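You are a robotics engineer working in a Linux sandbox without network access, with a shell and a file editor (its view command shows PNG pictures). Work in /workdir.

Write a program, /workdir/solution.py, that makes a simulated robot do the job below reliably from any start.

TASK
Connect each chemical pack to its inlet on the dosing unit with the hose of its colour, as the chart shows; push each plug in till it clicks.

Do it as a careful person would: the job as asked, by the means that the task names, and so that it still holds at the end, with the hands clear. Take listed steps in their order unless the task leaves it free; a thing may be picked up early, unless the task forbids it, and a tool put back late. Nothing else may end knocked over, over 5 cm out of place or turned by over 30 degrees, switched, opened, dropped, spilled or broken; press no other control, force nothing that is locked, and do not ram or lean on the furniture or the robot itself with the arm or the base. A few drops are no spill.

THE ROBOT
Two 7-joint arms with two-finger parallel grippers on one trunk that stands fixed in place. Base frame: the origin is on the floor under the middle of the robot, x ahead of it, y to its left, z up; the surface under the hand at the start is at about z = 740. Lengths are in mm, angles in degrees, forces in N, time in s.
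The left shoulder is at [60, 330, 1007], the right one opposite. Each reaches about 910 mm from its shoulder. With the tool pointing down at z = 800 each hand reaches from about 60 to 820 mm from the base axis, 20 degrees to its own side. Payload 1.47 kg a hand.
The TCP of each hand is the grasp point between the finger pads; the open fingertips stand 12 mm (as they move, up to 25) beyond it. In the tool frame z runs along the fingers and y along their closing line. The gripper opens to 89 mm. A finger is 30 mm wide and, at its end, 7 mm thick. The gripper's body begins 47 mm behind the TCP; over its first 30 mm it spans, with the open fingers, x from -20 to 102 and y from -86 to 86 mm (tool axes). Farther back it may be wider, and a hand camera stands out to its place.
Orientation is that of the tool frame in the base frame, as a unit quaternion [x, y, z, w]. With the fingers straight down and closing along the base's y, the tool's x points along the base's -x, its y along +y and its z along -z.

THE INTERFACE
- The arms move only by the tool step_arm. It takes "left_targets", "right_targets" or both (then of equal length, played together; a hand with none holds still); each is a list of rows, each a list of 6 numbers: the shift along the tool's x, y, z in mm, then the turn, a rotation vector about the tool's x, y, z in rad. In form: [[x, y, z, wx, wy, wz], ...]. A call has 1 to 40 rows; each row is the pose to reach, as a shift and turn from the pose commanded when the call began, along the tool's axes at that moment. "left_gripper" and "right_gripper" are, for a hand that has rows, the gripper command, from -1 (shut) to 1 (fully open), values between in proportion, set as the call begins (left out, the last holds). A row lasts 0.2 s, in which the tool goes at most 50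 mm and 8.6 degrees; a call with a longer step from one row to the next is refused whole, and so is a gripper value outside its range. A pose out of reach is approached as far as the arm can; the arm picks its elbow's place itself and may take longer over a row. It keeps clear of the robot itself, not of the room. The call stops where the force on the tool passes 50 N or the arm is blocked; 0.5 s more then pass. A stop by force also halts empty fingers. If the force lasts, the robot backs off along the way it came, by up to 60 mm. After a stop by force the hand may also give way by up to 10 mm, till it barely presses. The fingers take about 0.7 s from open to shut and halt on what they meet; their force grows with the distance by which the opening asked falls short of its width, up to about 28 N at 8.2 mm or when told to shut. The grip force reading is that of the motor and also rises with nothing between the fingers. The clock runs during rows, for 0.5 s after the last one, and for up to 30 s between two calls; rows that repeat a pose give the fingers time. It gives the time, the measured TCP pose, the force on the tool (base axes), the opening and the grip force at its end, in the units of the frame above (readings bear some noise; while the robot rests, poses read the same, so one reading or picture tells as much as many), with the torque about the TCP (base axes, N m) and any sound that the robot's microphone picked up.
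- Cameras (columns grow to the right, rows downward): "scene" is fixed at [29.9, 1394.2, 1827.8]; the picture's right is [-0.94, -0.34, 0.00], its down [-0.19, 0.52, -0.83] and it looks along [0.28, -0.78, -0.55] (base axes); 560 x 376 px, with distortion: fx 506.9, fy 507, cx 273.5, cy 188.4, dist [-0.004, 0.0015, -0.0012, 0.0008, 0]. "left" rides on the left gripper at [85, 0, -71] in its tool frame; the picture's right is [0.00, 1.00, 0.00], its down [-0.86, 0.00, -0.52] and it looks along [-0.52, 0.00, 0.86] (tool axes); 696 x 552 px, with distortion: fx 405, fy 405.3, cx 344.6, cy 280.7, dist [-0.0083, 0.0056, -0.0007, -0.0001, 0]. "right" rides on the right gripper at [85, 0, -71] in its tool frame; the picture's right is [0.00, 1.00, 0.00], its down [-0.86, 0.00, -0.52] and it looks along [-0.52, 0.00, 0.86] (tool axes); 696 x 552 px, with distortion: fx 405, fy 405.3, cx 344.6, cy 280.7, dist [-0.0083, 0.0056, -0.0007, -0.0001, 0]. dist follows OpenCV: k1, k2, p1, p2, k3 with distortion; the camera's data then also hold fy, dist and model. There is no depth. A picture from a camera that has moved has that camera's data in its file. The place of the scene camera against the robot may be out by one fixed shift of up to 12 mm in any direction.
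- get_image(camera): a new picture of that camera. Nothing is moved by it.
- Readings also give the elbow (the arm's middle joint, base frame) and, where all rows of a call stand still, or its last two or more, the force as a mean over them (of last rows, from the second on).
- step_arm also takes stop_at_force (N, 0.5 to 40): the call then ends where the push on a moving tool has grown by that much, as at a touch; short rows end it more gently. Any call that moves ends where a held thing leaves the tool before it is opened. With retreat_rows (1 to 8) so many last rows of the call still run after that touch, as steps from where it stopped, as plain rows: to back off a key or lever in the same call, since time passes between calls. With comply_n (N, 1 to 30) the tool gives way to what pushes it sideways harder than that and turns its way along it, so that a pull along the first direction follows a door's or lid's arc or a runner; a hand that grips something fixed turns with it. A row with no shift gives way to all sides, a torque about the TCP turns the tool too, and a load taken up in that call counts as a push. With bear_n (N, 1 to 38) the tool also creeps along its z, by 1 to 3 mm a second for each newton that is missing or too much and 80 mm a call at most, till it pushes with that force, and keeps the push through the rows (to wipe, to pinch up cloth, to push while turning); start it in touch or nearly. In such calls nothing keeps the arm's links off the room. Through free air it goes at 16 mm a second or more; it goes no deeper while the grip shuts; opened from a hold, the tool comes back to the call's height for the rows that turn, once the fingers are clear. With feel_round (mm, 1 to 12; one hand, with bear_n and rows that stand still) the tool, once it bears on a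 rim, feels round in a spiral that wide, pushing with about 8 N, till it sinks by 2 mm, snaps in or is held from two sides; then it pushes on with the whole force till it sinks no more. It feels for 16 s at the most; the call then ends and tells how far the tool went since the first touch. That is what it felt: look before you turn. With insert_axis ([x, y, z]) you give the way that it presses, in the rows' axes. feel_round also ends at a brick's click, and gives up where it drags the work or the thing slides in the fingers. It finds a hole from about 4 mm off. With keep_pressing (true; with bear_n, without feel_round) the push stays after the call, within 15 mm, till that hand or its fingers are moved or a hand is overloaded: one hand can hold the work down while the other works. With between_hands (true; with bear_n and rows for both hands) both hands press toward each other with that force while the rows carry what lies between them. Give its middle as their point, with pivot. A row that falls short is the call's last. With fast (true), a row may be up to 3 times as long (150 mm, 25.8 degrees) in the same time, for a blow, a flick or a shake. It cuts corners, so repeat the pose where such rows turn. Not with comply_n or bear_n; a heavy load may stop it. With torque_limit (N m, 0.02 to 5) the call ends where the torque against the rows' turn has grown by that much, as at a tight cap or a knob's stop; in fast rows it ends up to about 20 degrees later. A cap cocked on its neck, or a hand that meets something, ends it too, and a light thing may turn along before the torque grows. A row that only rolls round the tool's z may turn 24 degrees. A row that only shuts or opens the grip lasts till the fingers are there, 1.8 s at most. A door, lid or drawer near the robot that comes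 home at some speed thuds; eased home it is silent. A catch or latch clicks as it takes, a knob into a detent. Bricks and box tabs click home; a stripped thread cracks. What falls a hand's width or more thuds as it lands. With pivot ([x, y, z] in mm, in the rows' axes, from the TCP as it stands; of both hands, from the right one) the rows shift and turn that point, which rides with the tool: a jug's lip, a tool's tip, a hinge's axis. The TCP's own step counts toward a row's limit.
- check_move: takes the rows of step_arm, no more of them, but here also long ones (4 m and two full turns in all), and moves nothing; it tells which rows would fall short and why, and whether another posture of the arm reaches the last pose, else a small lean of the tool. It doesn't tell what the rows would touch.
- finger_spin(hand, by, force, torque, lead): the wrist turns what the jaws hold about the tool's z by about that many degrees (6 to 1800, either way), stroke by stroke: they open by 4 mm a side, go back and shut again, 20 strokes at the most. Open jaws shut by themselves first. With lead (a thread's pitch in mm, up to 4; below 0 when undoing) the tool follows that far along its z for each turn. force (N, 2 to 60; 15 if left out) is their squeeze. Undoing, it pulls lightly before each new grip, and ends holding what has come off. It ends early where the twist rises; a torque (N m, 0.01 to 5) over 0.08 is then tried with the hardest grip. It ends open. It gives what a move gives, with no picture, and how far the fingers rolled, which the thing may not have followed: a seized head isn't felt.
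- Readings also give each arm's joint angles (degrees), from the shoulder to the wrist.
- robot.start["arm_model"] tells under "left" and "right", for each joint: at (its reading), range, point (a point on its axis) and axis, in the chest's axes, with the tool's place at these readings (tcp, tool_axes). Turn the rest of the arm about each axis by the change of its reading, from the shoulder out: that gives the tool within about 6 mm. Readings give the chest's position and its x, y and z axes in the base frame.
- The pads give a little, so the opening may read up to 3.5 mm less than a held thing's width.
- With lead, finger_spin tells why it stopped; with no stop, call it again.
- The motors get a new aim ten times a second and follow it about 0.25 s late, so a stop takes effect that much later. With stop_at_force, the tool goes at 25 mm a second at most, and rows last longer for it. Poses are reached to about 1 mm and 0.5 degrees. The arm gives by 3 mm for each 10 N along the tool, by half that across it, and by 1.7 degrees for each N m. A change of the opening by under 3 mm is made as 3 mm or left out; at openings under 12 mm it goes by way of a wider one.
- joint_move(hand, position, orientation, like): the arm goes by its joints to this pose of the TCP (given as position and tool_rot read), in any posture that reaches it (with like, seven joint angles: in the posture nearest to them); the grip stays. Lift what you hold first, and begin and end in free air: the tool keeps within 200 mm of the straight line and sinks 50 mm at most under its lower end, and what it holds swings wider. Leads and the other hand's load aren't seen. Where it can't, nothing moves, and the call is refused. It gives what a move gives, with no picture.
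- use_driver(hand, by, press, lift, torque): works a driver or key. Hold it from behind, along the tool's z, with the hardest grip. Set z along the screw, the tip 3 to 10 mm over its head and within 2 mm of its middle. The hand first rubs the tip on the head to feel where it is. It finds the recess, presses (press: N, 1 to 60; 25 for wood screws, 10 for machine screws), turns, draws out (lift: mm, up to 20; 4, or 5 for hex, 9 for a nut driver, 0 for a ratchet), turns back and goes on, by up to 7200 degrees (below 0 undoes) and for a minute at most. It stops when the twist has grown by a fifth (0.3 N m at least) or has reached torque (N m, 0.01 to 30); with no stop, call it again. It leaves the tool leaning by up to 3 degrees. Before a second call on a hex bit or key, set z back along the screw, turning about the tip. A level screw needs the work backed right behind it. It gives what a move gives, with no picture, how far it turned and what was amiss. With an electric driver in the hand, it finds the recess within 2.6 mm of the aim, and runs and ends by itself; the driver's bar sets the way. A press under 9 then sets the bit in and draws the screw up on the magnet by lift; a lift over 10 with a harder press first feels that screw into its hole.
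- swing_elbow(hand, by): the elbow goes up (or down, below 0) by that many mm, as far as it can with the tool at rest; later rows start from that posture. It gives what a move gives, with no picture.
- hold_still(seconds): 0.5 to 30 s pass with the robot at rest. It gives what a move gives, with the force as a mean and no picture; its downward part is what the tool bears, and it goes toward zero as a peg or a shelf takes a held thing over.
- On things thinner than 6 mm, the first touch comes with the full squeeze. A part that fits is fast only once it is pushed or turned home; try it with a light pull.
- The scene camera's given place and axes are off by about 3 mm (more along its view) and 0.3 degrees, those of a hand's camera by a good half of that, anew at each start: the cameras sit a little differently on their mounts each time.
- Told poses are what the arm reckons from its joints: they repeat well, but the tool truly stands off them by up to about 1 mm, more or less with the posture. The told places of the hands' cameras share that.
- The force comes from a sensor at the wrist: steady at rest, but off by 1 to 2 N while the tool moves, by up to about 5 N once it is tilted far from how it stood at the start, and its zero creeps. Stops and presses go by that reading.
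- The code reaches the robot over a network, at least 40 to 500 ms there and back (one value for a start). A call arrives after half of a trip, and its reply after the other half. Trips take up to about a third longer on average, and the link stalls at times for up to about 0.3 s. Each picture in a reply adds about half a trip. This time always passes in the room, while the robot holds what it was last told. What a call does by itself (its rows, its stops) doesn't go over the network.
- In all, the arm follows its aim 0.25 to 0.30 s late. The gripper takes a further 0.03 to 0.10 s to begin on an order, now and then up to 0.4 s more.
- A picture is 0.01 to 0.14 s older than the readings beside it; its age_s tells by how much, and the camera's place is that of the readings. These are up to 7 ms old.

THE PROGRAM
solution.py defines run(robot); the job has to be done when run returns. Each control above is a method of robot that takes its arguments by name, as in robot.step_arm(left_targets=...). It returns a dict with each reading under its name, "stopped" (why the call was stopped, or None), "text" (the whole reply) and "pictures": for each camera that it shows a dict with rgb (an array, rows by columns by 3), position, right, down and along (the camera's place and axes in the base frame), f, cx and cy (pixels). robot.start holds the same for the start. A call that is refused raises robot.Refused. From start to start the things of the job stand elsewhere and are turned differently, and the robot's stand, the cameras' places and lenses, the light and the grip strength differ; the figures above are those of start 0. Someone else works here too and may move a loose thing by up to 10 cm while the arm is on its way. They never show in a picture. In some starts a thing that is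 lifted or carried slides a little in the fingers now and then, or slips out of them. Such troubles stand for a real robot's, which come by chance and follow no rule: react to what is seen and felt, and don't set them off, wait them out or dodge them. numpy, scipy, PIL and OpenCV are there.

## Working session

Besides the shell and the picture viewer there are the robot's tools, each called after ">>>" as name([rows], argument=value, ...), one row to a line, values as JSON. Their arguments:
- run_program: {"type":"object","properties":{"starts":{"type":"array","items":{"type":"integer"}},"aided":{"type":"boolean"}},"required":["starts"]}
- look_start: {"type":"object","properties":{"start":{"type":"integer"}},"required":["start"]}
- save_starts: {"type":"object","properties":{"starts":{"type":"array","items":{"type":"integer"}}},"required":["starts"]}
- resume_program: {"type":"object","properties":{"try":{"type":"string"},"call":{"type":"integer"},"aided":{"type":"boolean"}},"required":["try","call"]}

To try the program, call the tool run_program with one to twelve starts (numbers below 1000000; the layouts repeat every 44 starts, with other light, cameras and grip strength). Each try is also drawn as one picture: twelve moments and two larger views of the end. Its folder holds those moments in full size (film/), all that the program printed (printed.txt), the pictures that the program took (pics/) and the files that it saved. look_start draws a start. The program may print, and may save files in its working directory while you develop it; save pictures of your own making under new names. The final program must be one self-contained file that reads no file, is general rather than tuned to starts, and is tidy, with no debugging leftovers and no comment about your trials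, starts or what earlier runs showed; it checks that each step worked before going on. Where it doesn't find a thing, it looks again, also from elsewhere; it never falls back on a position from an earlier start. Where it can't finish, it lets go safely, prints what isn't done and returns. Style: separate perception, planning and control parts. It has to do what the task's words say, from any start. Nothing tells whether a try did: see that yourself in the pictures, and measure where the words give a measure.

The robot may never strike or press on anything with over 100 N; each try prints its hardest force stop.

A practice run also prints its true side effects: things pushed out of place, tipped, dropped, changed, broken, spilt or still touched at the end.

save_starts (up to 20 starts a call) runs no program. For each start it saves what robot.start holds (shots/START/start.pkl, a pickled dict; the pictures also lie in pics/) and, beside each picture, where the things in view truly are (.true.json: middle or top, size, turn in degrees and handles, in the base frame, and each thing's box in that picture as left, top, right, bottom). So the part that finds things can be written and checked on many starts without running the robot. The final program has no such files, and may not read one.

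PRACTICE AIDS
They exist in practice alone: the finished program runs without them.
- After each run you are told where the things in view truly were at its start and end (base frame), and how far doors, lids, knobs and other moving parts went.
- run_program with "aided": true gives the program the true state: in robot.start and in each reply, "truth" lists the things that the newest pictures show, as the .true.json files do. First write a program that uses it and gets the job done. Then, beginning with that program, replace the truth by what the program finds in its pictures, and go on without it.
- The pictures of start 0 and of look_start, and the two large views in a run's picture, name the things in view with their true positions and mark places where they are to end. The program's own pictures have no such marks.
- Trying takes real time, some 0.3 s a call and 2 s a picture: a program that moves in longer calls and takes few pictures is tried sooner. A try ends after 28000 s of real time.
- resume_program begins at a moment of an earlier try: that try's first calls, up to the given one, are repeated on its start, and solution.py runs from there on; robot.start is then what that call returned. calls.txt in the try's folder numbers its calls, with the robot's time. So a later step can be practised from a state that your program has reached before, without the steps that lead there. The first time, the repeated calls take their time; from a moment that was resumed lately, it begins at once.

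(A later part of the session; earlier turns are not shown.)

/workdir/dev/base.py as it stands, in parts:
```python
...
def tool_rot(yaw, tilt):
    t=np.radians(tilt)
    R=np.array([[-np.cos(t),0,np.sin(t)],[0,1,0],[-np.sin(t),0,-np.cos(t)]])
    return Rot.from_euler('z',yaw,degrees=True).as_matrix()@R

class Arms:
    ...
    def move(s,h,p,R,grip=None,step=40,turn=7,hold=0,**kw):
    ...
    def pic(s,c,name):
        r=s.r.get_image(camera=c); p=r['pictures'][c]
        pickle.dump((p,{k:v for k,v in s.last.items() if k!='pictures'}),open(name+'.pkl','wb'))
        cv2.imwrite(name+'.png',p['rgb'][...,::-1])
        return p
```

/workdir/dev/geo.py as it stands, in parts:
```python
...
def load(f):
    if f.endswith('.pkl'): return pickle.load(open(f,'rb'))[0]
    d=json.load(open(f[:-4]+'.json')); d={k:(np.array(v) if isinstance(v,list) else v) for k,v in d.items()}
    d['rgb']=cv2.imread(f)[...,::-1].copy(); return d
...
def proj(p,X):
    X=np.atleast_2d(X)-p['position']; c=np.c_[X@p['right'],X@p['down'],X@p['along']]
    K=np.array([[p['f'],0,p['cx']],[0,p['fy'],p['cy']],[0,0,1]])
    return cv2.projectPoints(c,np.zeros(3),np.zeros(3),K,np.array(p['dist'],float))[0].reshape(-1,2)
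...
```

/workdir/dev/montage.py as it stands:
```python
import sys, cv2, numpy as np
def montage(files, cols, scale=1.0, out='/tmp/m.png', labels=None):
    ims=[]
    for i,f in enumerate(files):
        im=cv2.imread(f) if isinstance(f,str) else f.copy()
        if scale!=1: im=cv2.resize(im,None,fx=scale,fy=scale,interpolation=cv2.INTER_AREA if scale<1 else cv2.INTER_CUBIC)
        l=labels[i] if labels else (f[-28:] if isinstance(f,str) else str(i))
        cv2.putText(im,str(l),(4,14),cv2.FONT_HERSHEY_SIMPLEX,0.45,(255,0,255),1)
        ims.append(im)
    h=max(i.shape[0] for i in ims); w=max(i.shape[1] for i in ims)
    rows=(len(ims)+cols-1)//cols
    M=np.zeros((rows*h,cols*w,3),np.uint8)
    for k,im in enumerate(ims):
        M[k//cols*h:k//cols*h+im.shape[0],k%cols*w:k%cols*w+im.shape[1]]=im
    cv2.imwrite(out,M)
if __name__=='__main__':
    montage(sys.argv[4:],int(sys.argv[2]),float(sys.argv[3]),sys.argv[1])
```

View /tmp/m1.png

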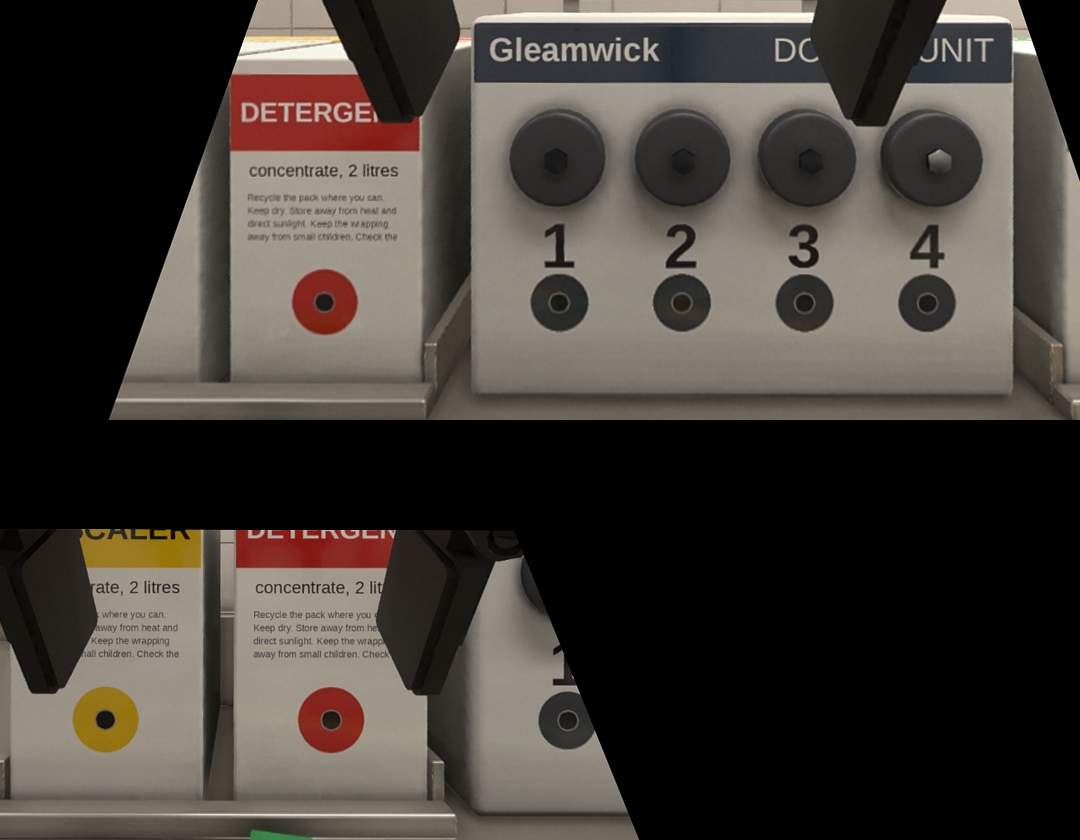

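View /tmp/m2.png

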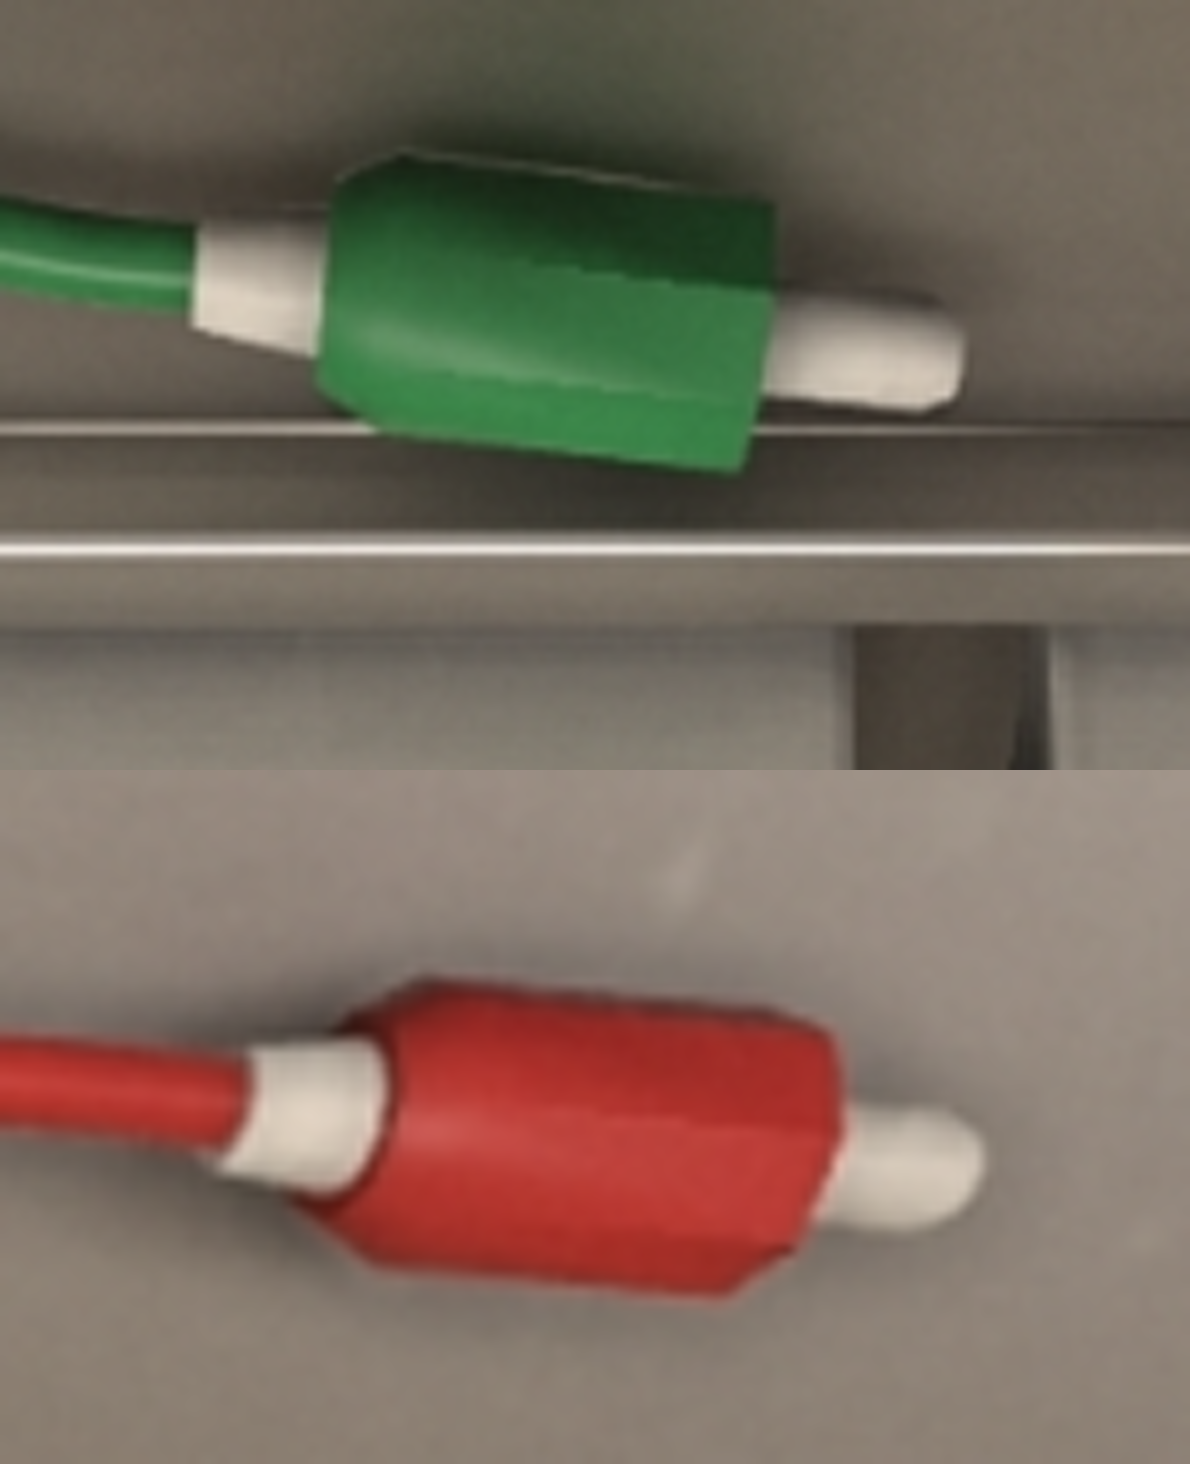

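```bash
cd /workdir; cat > dev/e2.py <<'E'
def run(robot):
    A=Arms(robot)
    A.move('left',[560,60,1050],tool_rot(0,0),grip=26)
    A.move('right',[400,-20,1130],tool_rot(0,50)) if False else None
    A.move('right',[330,-160,1000],tool_rot(30,58)); A.pic('right','g0')
    A.move('left',[560,60,1000],tool_rot(30,0)); A.pic('right','g1')
    A.move('left',[560,60,1000],tool_rot(120,0)); A.pic('right','g2')
    A.move('left',[560,60,1000],tool_rot(120,20)); A.pic('right','g3')
    A.move('left',[560,60,1000],tool_rot(30,0),grip=0,hold=3); A.pic('right','g4')
    A.move('right',[330,-330,1050],tool_rot(0,0))
    A.move('left',[350,450,1000],tool_rot(90,0),grip=18)
    for tilt,op in ((0,18),(0,28),(0,40),(10,18),(20,18),(30,18)):
        R=tool_rot(90,tilt)
        A.move('left',[350,480,785],R,grip=op,hold=3)
        A.move('left',[350,480,755],R,step=1,stop_at_force=3)
        print(robot.hold_still(seconds=0.5)['text'][:200])
        A.move('left',[350,480,790],R)
E
cat dev/base.py dev/e2.py > solution.py
```

```text
(no output)
```

>>> run_program(starts=[3])

```text
start 3: the program ran to its end; ended at 73 s after 37 calls; force stops 0; side effects: none; picture: runs/005_start3/film.png
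truly, at the start (base frame, mm): red hose middle [294.0, -31.0, 744.0]; red hose plug middle [320.0, 260.0, 749.0], turned 86.0 degrees; red hose plug middle [267.0, -323.0, 749.0], turned 15.0 degrees; blue hose middle [266.0, 57.0, 744.0]; blue hose plug middle [271.0, 350.0, 749.0], turned 170.0 degrees; blue hose plug middle [262.0, -236.0, 749.0], turned 16.0 degrees; green hose middle [410.0, -42.0, 745.0]; green hose plug middle [474.0, 244.0, 749.0], turned -109.0 degrees; green hose plug middle [359.0, -329.0, 749.0], turned 16.0 degrees; yellow hose middle [438.0, 53.0, 744.0]; yellow hose plug middle [383.0, 341.0, 749.0], turned 75.0 degrees; yellow hose plug middle [475.0, -236.0, 749.0], turned 3.0 degrees; detergent pack middle [585.0, 215.0, 825.0], turned -90.0 degrees; sanitiser pack middle [585.0, -195.0, 825.0], turned -90.0 degrees; descaler pack middle [585.0, 325.0, 825.0], turned -90.0 degrees; rinse aid pack middle [585.0, -305.0, 825.0], turned -90.0 degrees
truly, at the end (base frame, mm): red hose middle [294.0, -31.0, 744.0]; red hose plug middle [320.0, 260.0, 749.0], turned 86.0 degrees; red hose plug middle [267.0, -323.0, 749.0], turned 15.0 degrees; blue hose middle [266.0, 57.0, 744.0]; blue hose plug middle [271.0, 350.0, 749.0], turned 170.0 degrees; blue hose plug middle [262.0, -236.0, 749.0], turned 16.0 degrees; green hose middle [410.0, -42.0, 745.0]; green hose plug middle [474.0, 244.0, 749.0], turned -109.0 degrees; green hose plug middle [359.0, -329.0, 749.0], turned 16.0 degrees; yellow hose middle [438.0, 53.0, 744.0]; yellow hose plug middle [383.0, 341.0, 749.0], turned 75.0 degrees; yellow hose plug middle [475.0, -236.0, 749.0], turned 3.0 degrees; descaler pack middle [585.0, 325.0, 825.0], turned -90.0 degrees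; rinse aid pack middle [585.0, -305.0, 825.0], turned -90.0 degrees; detergent pack middle [585.0, 215.0, 825.0], turned -90.0 degrees; sanitiser pack middle [585.0, -195.0, 825.0], turned -90.0 degrees
159.5, -40.4, 26.9, -81.8] pics [] t 50.7 wall 0.7
left -> [350 480 755] got [349.6 479.  767.7] err deg 0.22 stop stopped in row 20 (left hand): the force on the tool changed by as much as was asked; the commanded pose now lies on the row's line, as far along as the tool got open 17.9 F [-0.1, -0.1, 0.3] J [31.3, -3.6, -59.3, 160.1, -35.2, 20.5, -85.0] pics [] t 55.2 wall 2.1
t: 56.3
left_position: [349.6, 479.0, 767.7]
left_tool_rot: [0.705, -0.704, -0.06, -0.061]
left_wrist_force: [-0.2, 0.0, 0.2]
left_mean force: [-0.15, -0.14, 0.36]
left_ft_torque: [0.0, -0.04, 0.01]
l
left -> [350 480 790] got [349.7 480.9 789.7] err deg 0.31 stop None open 17.9 F [-0.6, 0.1, 0.3] J [28.3, -11.7, -56.9, 159.2, -41.3, 28.5, -81.5] pics [] t 57.1 wall 0.4
left -> [350 480 785] got [349.6 480.2 785.2] err deg 0.31 stop None open 17.9 F [-0.3, -0.2, 0.4] J [24.8, -8.3, -48.5, 159.7, -57.3, 29.5, -62.0] pics [] t 58.7 wall 0.7
left -> [350 480 755] got [349.3 480.2 769.1] err deg 0.23 stop stopped in row 19 (left hand): the force on the tool changed by as much as was asked; the commanded pose now lies on the row's line, as far along as the tool got open 17.9 F [-0.4, -0.3, 0.8] J [24.7, -2.7, -49.0, 159.6, -57.8, 24.2, -60.3] pics [] t 63.1 wall 1.7
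t: 64.2
left_position: [349.2, 480.3, 769.1]
left_tool_rot: [0.697, -0.695, -0.122, -0.124]
left_wrist_force: [-0.4, -0.3, 0.5]
left_mean force: [-0.29, -0.38, 0.66]
left_ft_torque: [0.0, -0.05, -0.01
left -> [350 480 790] got [350.7 479.9 790.2] err deg 0.33 stop None open 17.9 F [-0.4, 0.0, 0.0] J [24.8, -9.6, -48.0, 159.4, -55.5, 31.3, -63.9] pics [] t 65.0 wall 0.4
left -> [350 480 785] got [351.  480.3 785.1] err deg 0.16 stop None open 17.9 F [-0.6, -0.3, 0.3] J [25.4, -5.4, -42.1, 159.0, -67.2, 35.4, -47.0] pics [] t 66.6 wall 0.9
left -> [350 480 755] got [350.5 480.4 769.7] err deg 0.16 stop stopped in row 17 (left hand): the force on the tool changed by as much as was asked; the commanded pose now lies on the row's line, as far along as the tool got open 17.9 F [-0.3, -0.3, 0.7] J [25.1, -0.4, -42.4, 158.6, -69.1, 31.1, -43.9] pics [] t 70.6 wall 1.7
t: 71.7
left_position: [350.5, 480.4, 769.7]
left_tool_rot: [-0.683, 0.683, 0.184, 0.182]
left_wrist_force: [-0.3, -0.3, 0.7]
left_mean force: [-0.33, -0.31, 0.7]
left_ft_torque: [0.01, -0.05, -0.03]

left -> [350 480 790] got [348.9 479.6 789. ] err deg 0.23 stop None open 17.9 F [-0.8, -0.3, 0.4] J [25.0, -7.0, -41.7, 159.5, -67.0, 36.6, -47.6] pics [] t 72.5 wall 0.4
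```

```bash
cd /workdir/runs/005_start3; grep -E "755\]" printed.txt | cut -c1-60; head -8 printed.txt; python3 ../../dev/montage.py /tmp/m1.png 2 1.3 g1.png g2.png g3.png g4.png
```

```text
left -> [350 480 755] got [350.  478.6 765.9] err deg 0.34 s
left -> [350 480 755] got [350.5 481.4 765.5] err deg 0.36 s
left -> [350 480 755] got [349.9 480.3 764.6] err deg 0.23 s
left -> [350 480 755] got [349.6 479.  767.7] err deg 0.22 s
left -> [350 480 755] got [349.3 480.2 769.1] err deg 0.23 s
left -> [350 480 755] got [350.5 480.4 769.7] err deg 0.16 s
left -> [ 560   60 1050] got [ 559.6   60.2 1050.8] err deg 0.16 stop None open 25.5 F [0.0, 0.0, 0.1] J [50.8, 20.3, -28.8, 79.4, 9.7, 82.7, -157.8] pics [] t 2.8 wall 1.4
right -> [ 330 -160 1000] got [ 330.4 -158.2 1004.2] err deg 1.72 stop None open 88.9 F [-0.4, -0.3, 0.2] J [59.5, -87.7, -40.1, 181.0, -79.7, 41.7, -129.9] pics [] t 5.7 wall 1.5
left -> [ 560   60 1000] got [ 559.5   60.4 1000.3] err deg 0.25 stop None open 25.5 F [-0.1, -0.2, 0.1] J [55.8, 21.2, -33.8, 87.7, 12.1, 74.9, -129.5] pics [] t 8.2 wall 1.1
left -> [ 560   60 1000] got [ 559.6   59.5 1000.2] err deg 0.20 stop None open 25.5 F [-0.2, 0.2, 0.1] J [66.4, 25.0, -48.2, 87.4, 18.9, 76.2, -43.8] pics [] t 11.5 wall 1.6
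left -> [ 560   60 1000] got [560.2  60.  999.7] err deg 0.17 stop None open 25.5 F [-0.2, 0.1, 0.6] J [55.3, 44.3, -44.1, 56.3, 16.0, 104.1, -41.4] pics [] t 13.0 wall 0.7
left -> [ 560   60 1000] got [559.6  59.3 999.8] err deg 0.17 stop None open 0.0 F [0.0, 0.0, 0.3] J [52.8, 20.6, -30.0, 87.8, 10.6, 74.5, -128.3] pics [] t 17.1 wall 2.1
right -> [ 330 -330 1050] got [ 329.9 -328.8 1055.3] err deg 1.78 stop None open 88.9 F [-0.3, -0.1, -0.3] J [66.0, -59.0, -38.0, 133.6, -31.3, 99.0, -139.9] pics [] t 20.1 wall 1.4
left -> [ 350  450 1000] got [348.9 450.3 999.8] err deg 0.23 stop None open 17.9 F [-0.4, 0.0, 0.0] J [27.5, -43.4, -38.7, 139.4, -26.0, 78.4, -87.2] pics [] t 23.1 wall 1.4
```

View /tmp/m1.png

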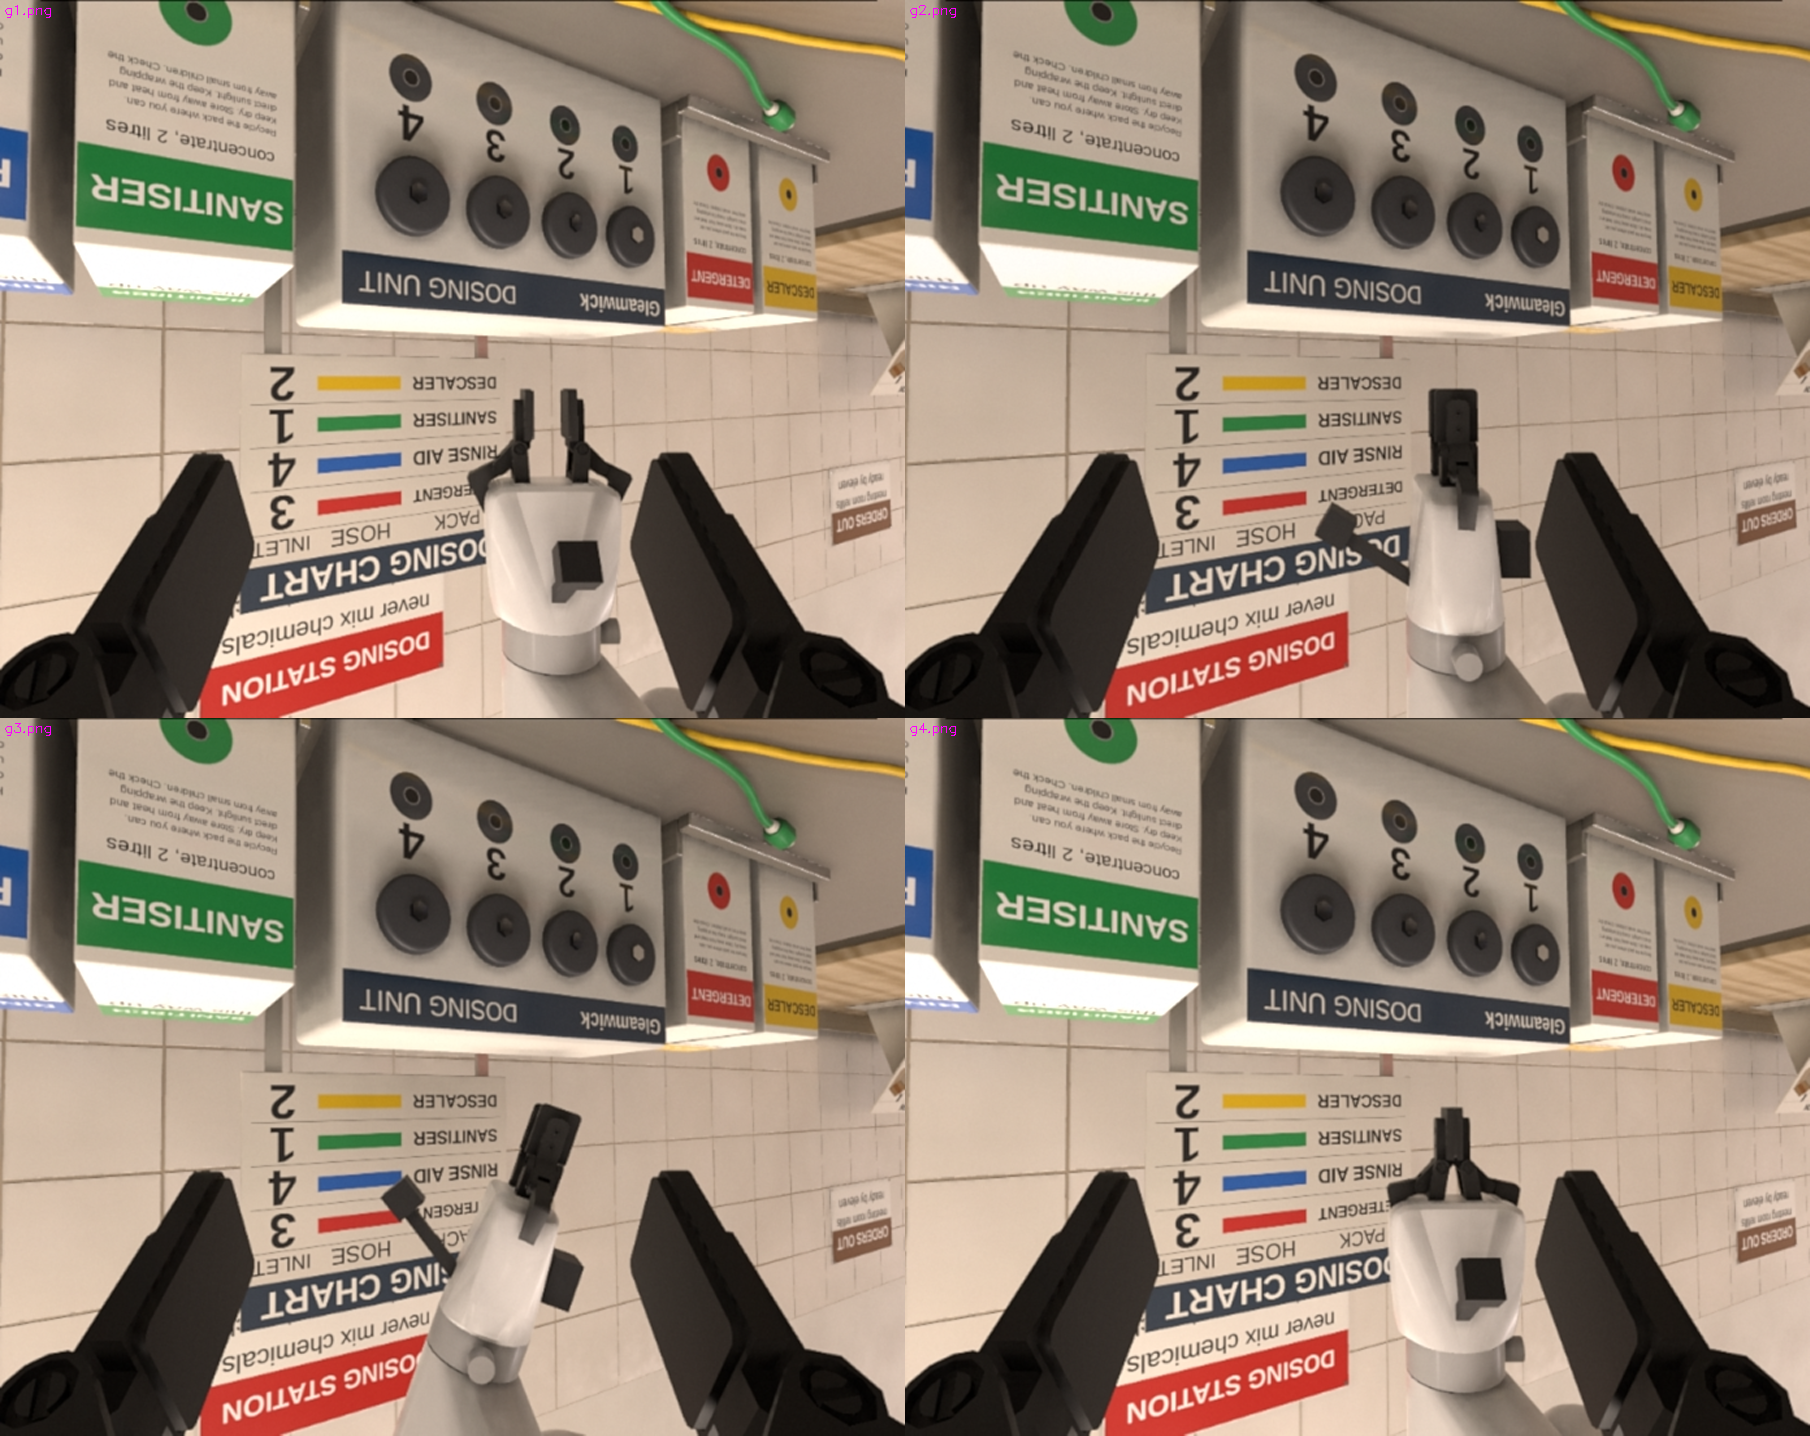

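```bash
cd /workdir/runs/005_start3; python3 - <<'E'
import sys; sys.path.insert(0,'/workdir/dev')
from geo import *
from scipy.spatial.transform import Rotation as Rot
out=[]
for n,ax in(('g1',1),('g2',0),('g4',1)):
    p,r=pickle.load(open(n+'.pkl','rb'))
    P=np.array(r['left_position']);R=Rot.from_quat(r['left_tool_rot']).as_matrix()
    a=np.arange(-120,120,.4);b=np.arange(-230,40,.4);A,B=np.meshgrid(a,b)
    X=P+A[...,None]*R[:,ax]+B[...,None]*R[:,2]
    uv=proj(p,X.reshape(-1,3)).reshape(*A.shape,2).astype(np.float32)
    im=cv2.remap(p['rgb'],uv[...,0],uv[...,1],cv2.INTER_CUBIC)
    im=(255*(im/255.)**.6).astype(np.uint8)
    for v in range(-120,120,20):
        cv2.line(im,(int((v+120)/.4),0),(int((v+120)/.4),700),(0,200,255),1); cv2.putText(im,str(v),(int((v+120)/.4),12),0,.35,(255,0,0))
    for v in range(-220,40,20):
        cv2.line(im,(0,int((v+230)/.4)),(600,int((v+230)/.4)),(0,200,255),1); cv2.putText(im,str(v),(0,int((v+230)/.4)),0,.35,(255,0,0))
    out.append(im)
cv2.imwrite('/tmp/m1.png',np.hstack(out)[...,::-1])
E
```

```text
(no output)
```

View /tmp/m1.png

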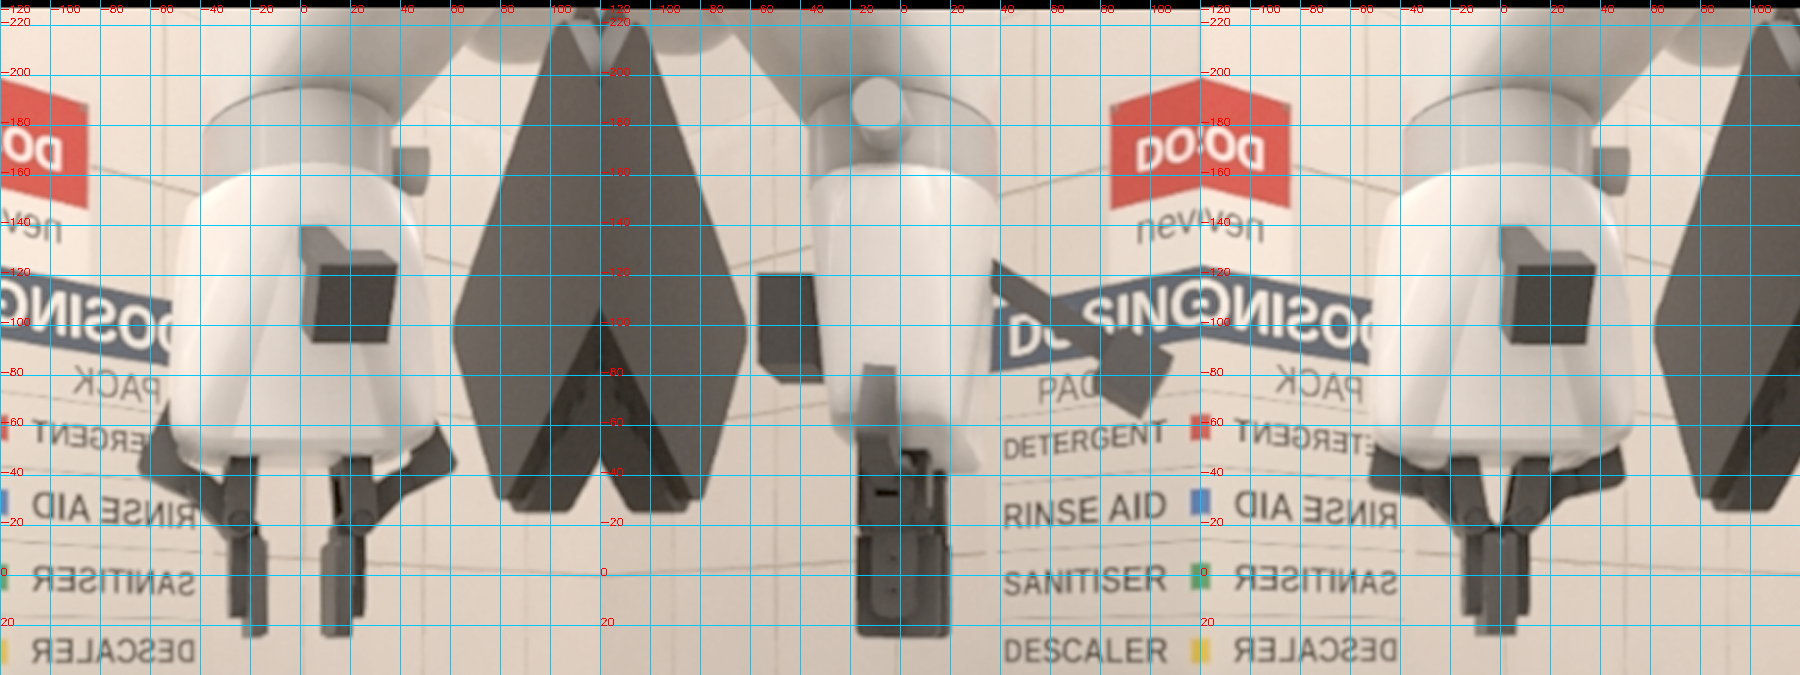

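```bash
cd /workdir/runs/004_start3; python3 - <<'E'
import sys; sys.path.insert(0,'/workdir/dev')
from geo import *
p=load('front3.pkl'); q=load('closed.pkl')
out=[]
for p,c,d in((p,[474,244,749.],[5,22,0.]),(q,[320,260,749.],[2,22,0.])):
    c=np.array(c);d=np.array(d);d/=np.linalg.norm(d)
    n=np.cross(d,c-p['position']);n/=np.linalg.norm(n)
    a=np.arange(-40,40,.08);b=np.arange(-20,20,.08);A,B=np.meshgrid(a,b)
    X=c+A[...,None]*d+B[...,None]*n
    uv=proj(p,X.reshape(-1,3)).reshape(*A.shape,2).astype(np.float32)
    im=cv2.remap(p['rgb'],uv[...,0],uv[...,1],cv2.INTER_CUBIC)
    for v in range(-40,40,5):
        cv2.line(im,(int((v+40)/.08),0),(int((v+40)/.08),700),(0,200,255),1); cv2.putText(im,str(v),(int((v+40)/.08),12),0,.4,(255,0,0))
    for v in range(-20,20,5):
        cv2.line(im,(0,int((v+20)/.08)),(1600,int((v+20)/.08)),(0,200,255),1); cv2.putText(im,str(v),(0,int((v+20)/.08)),0,.4,(255,0,0))
    out.append(im)
cv2.imwrite('/tmp/m1.png',np.vstack(out)[...,::-1])
E
cd /workdir; cat > dev/e3.py <<'E'
TILT=24
def truth_plugs(r,col):
    T=r['truth']; h=[t for t in T if t['name']==col+' hose'][0]; ends=np.array(h['corners'])
    out=[]
    for t in T:
        if t['name']==col+' hose plug':
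            c=np.array(t['centre']); e=ends[np.argmin(np.linalg.norm(ends-c,axis=1))]
            d=c-e; d[2]=0; out.append((c,d/np.linalg.norm(d)))
    return out
def show(r):
    print([l for l in r['text'].split('\n') if 'sound' in l or 'click' in l or 'felt' in l or 'since' in l], {k:v for k,v in r.items() if k not in('truth','text','pictures') and not k.startswith(('right','chest'))})
def run(robot):
    A=Arms(robot)
    A.move('right',[330,-250,1100],tool_rot(0,0))
    c,d=[p for p in truth_plugs(robot.start,'yellow') if p[0][1]>0][0]
    yaw=np.degrees(np.arctan2(d[1],d[0])); R=tool_rot(yaw,TILT); t=np.radians(TILT)
    fwd=15*np.cos(t)+25.5*np.sin(t); up=25.5*np.cos(t)+15*np.sin(t)+1-9
    off=11-2.5-fwd
    P=c+d*off+[0,0,up]
    A.move('left',P+[0,0,60],R,grip=28); A.pic('left','a0')
    A.move('left',P,R,step=10,stop_at_force=8); A.pic('left','a1')
    show(A.move('left',P,R,grip=0,hold=2)); A.pic('left','a2')
    A.move('left',P+[0,0,60],R,step=20); A.pic('left','a3')
    R=tool_rot(0,TILT)
    S=np.array([510,325,791.]); Q=S+[off-25,0,up]
    A.move('left',Q+[-25,0,0],R,step=20); A.pic('left','a4'); A.pic('scene','s0')
    A.move('left',Q+[-6,0,0],R,step=20); A.pic('left','a5')
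    for k in range(-4,20,2):
        r=A.move('left',Q+[k,0,0],R,step=2,hold=2,stop_at_force=25); show(r)
        if r['stopped'] or r['left_wrist_force'][0]<-25: break
    A.pic('left','a6')
    p,_=A.cmd['left']
    r=A.move('left',p+[-3,0,0],R,step=1,hold=2); show(r)
    r=A.move('left',p+[-5,0,0],R,step=1,hold=2); show(r)
    r=A.move('left',p+[-4,0,0],R,grip=30,hold=2); show(r); A.pic('left','a7')
    A.move('left',p+[-20,0,60],R); A.pic('left','a8'); A.pic('scene','s1')
E
cat dev/base.py dev/e3.py > solution.py
```

```text
(no output)
```

View /tmp/m1.png

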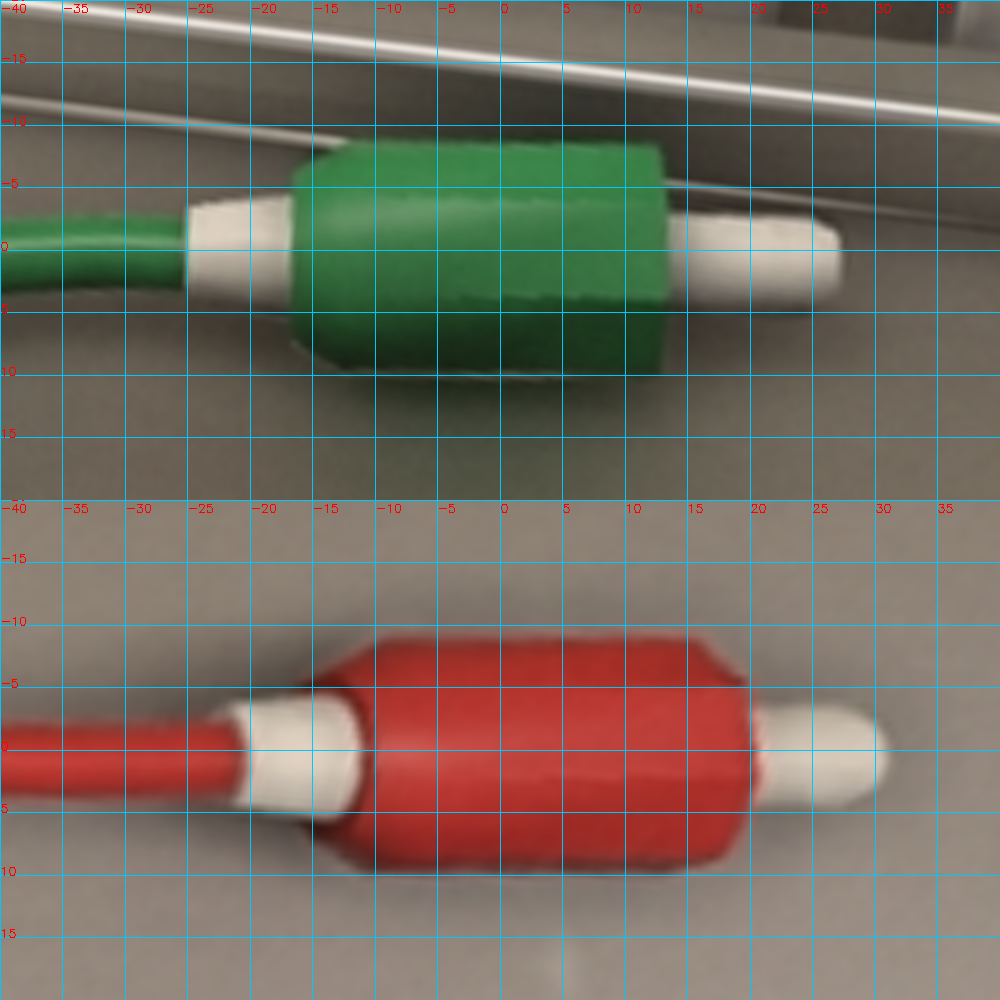

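```bash
cd /workdir; sed -i 's/off=11-2.5-fwd/off=13-2.5-fwd/; s/off-25,0,up/off-27,0,up/' dev/e3.py; cat dev/base.py dev/e3.py > solution.py
```

```text
(no output)
```

>>> run_program(starts=[3], aided=true)

```text
start 3: the program ran to its end; ended at 37 s after 34 calls; force stops 0; side effects: none; picture: runs/006_start3/film.png
truly, at the start (base frame, mm): red hose middle [294.0, -31.0, 744.0]; red hose plug middle [320.0, 260.0, 749.0], turned 86.0 degrees; red hose plug middle [267.0, -323.0, 749.0], turned 15.0 degrees; blue hose middle [266.0, 57.0, 744.0]; blue hose plug middle [271.0, 350.0, 749.0], turned 170.0 degrees; blue hose plug middle [262.0, -236.0, 749.0], turned 16.0 degrees; green hose middle [410.0, -42.0, 745.0]; green hose plug middle [474.0, 244.0, 749.0], turned -109.0 degrees; green hose plug middle [359.0, -329.0, 749.0], turned 16.0 degrees; yellow hose middle [438.0, 53.0, 744.0]; yellow hose plug middle [383.0, 341.0, 749.0], turned 75.0 degrees; yellow hose plug middle [475.0, -236.0, 749.0], turned 3.0 degrees; detergent pack middle [585.0, 215.0, 825.0], turned -90.0 degrees; sanitiser pack middle [585.0, -195.0, 825.0], turned -90.0 degrees; descaler pack middle [585.0, 325.0, 825.0], turned -90.0 degrees; rinse aid pack middle [585.0, -305.0, 825.0], turned -90.0 degrees
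truly, at the end (base frame, mm): red hose middle [294.0, -31.0, 744.0]; red hose plug middle [320.0, 260.0, 749.0], turned 86.0 degrees; red hose plug middle [267.0, -323.0, 749.0], turned 15.0 degrees; blue hose middle [266.0, 57.0, 744.0]; blue hose plug middle [262.0, -236.0, 749.0], turned 16.0 degrees; green hose middle [396.0, -36.0, 745.0]; green hose plug middle [471.0, 245.0, 749.0], turned -14.0 degrees; green hose plug middle [359.0, -327.0, 749.0], turned 92.0 degrees; yellow hose middle [415.0, 105.0, 753.0]; yellow hose plug middle [494.0, 324.0, 790.0], turned -30.0 degrees; yellow hose plug middle [473.0, -175.0, 749.0], turned -163.0 degrees; descaler pack middle [585.0, 325.0, 825.0], turned -90.0 degrees; detergent pack middle [585.0, 215.0, 825.0], turned -90.0 degrees; sanitiser pack middle [585.0, -195.0, 825.0], turned -90.0 degrees; rinse aid pack middle [585.0, -305.0, 825.0], turned -90.0 degrees
_position': [481.9, 324.8, 811.9], 'left_tool_rot': [0.0, 0.979, 0.002, 0.204], 'left_wrist_force': [-12.5, -0.7, 5.1], 'left_mean force': [-12.66, -0.82, 5.25], 'left_ft_torque': [0.0, 0.05, 0.03], 'left_opening': 17.7, 'left_grasp_force': 27.6, 'left_joint angles': [27.8, 1.2, -27.6, 157.7, -3.4, -2.4, -176.2], 'left_elbow': [118.0, 327.1, 1299.0], "left joints allow a turn about the tool's z of": [50.0, -360.0]}
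left -> [484.4 325.  812.4] got [481.8 324.8 811.8] err deg 0.42 stop None open 17.7 F [-4.9, -0.5, 0.2] J [24.6, 1.1, -24.3, 157.9, -3.1, -2.7, -176.5] pics [] t 32.5 wall 2.3
[] {'stopped': None, 't': 32.5, 'left_position': [481.8, 324.8, 811.8], 'left_tool_rot': [0.0, 0.979, 0.002, 0.205], 'left_wrist_force': [-4.9, -0.5, 0.2], 'left_mean force': [-4.92, -0.44, 0.25], 'left_ft_torque': [0.02, 0.03, 0.04], 'left_opening': 17.7, 'left_grasp_force': 28.1, 'left_joint angles': [24.6, 1.1, -24.3, 157.9, -3.1, -2.7, -176.5], 'left_elbow': [118.0, 327.1, 1299.0], "left joints allow a turn about the tool's z of": [10.0, -360.0]}
left -> [482.4 325.  812.4] got [481.6 324.8 811.8] err deg 0.19 stop None open 17.7 F [-0.7, 0.2, -3.2] J [23.8, 1.1, -23.5, 158.1, -3.0, -2.9, -176.5] pics [] t 33.9 wall 1.9
[] {'stopped': None, 't': 33.9, 'left_position': [481.6, 324.8, 811.8], 'left_tool_rot': [-0.001, 0.978, 0.001, 0.207], 'left_wrist_force': [-0.7, 0.2, -3.2], 'left_mean force': [-0.66, 0.29, -3.02], 'left_ft_torque': [0.03, 0.08, 0.06], 'left_opening': 17.7, 'left_grasp_force': 28.0, 'left_joint angles': [23.8, 1.1, -23.5, 158.1, -3.0, -2.9, -176.5], 'left_elbow': [118.0, 327.1, 1299.0], "left joints allow a turn about the tool's z of": [10.0, -360.0]}
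left -> [483.4 325.  812.4] got [483.2 324.8 812.5] err deg 0.19 stop None open 29.6 F [-0.3, -0.1, 0.0] J [23.7, 1.2, -23.4, 157.8, -2.9, -2.7, -176.5] pics [] t 35.3 wall 1.1
[] {'stopped': None, 't': 35.3, 'left_position': [483.2, 324.8, 812.5], 'left_tool_rot': [-0.001, 0.978, 0.001, 0.207], 'left_wrist_force': [-0.3, -0.1, 0.0], 'left_mean force': [-0.31, -0.05, -0.01], 'left_ft_torque': [0.01, -0.05, 0.01], 'left_opening': 29.6, 'left_grasp_force': 0.1, 'left_joint angles': [23.7, 1.2, -23.4, 157.8, -2.9, -2.7, -176.5], 'left_elbow': [118.0, 327.1, 1299.0], "left joints allow a turn about the tool's z of": [0.0, -360.0]}
left -> [467.4 325.  872.4] got [467.5 324.7 872.1] err deg 0.16 stop None open 29.6 F [-0.4, 0.1, 0.2] J [23.5, -15.3, -27.2, 158.5, -25.8, 12.3, -160.1] pics [] t 36.5 wall 0.7
```

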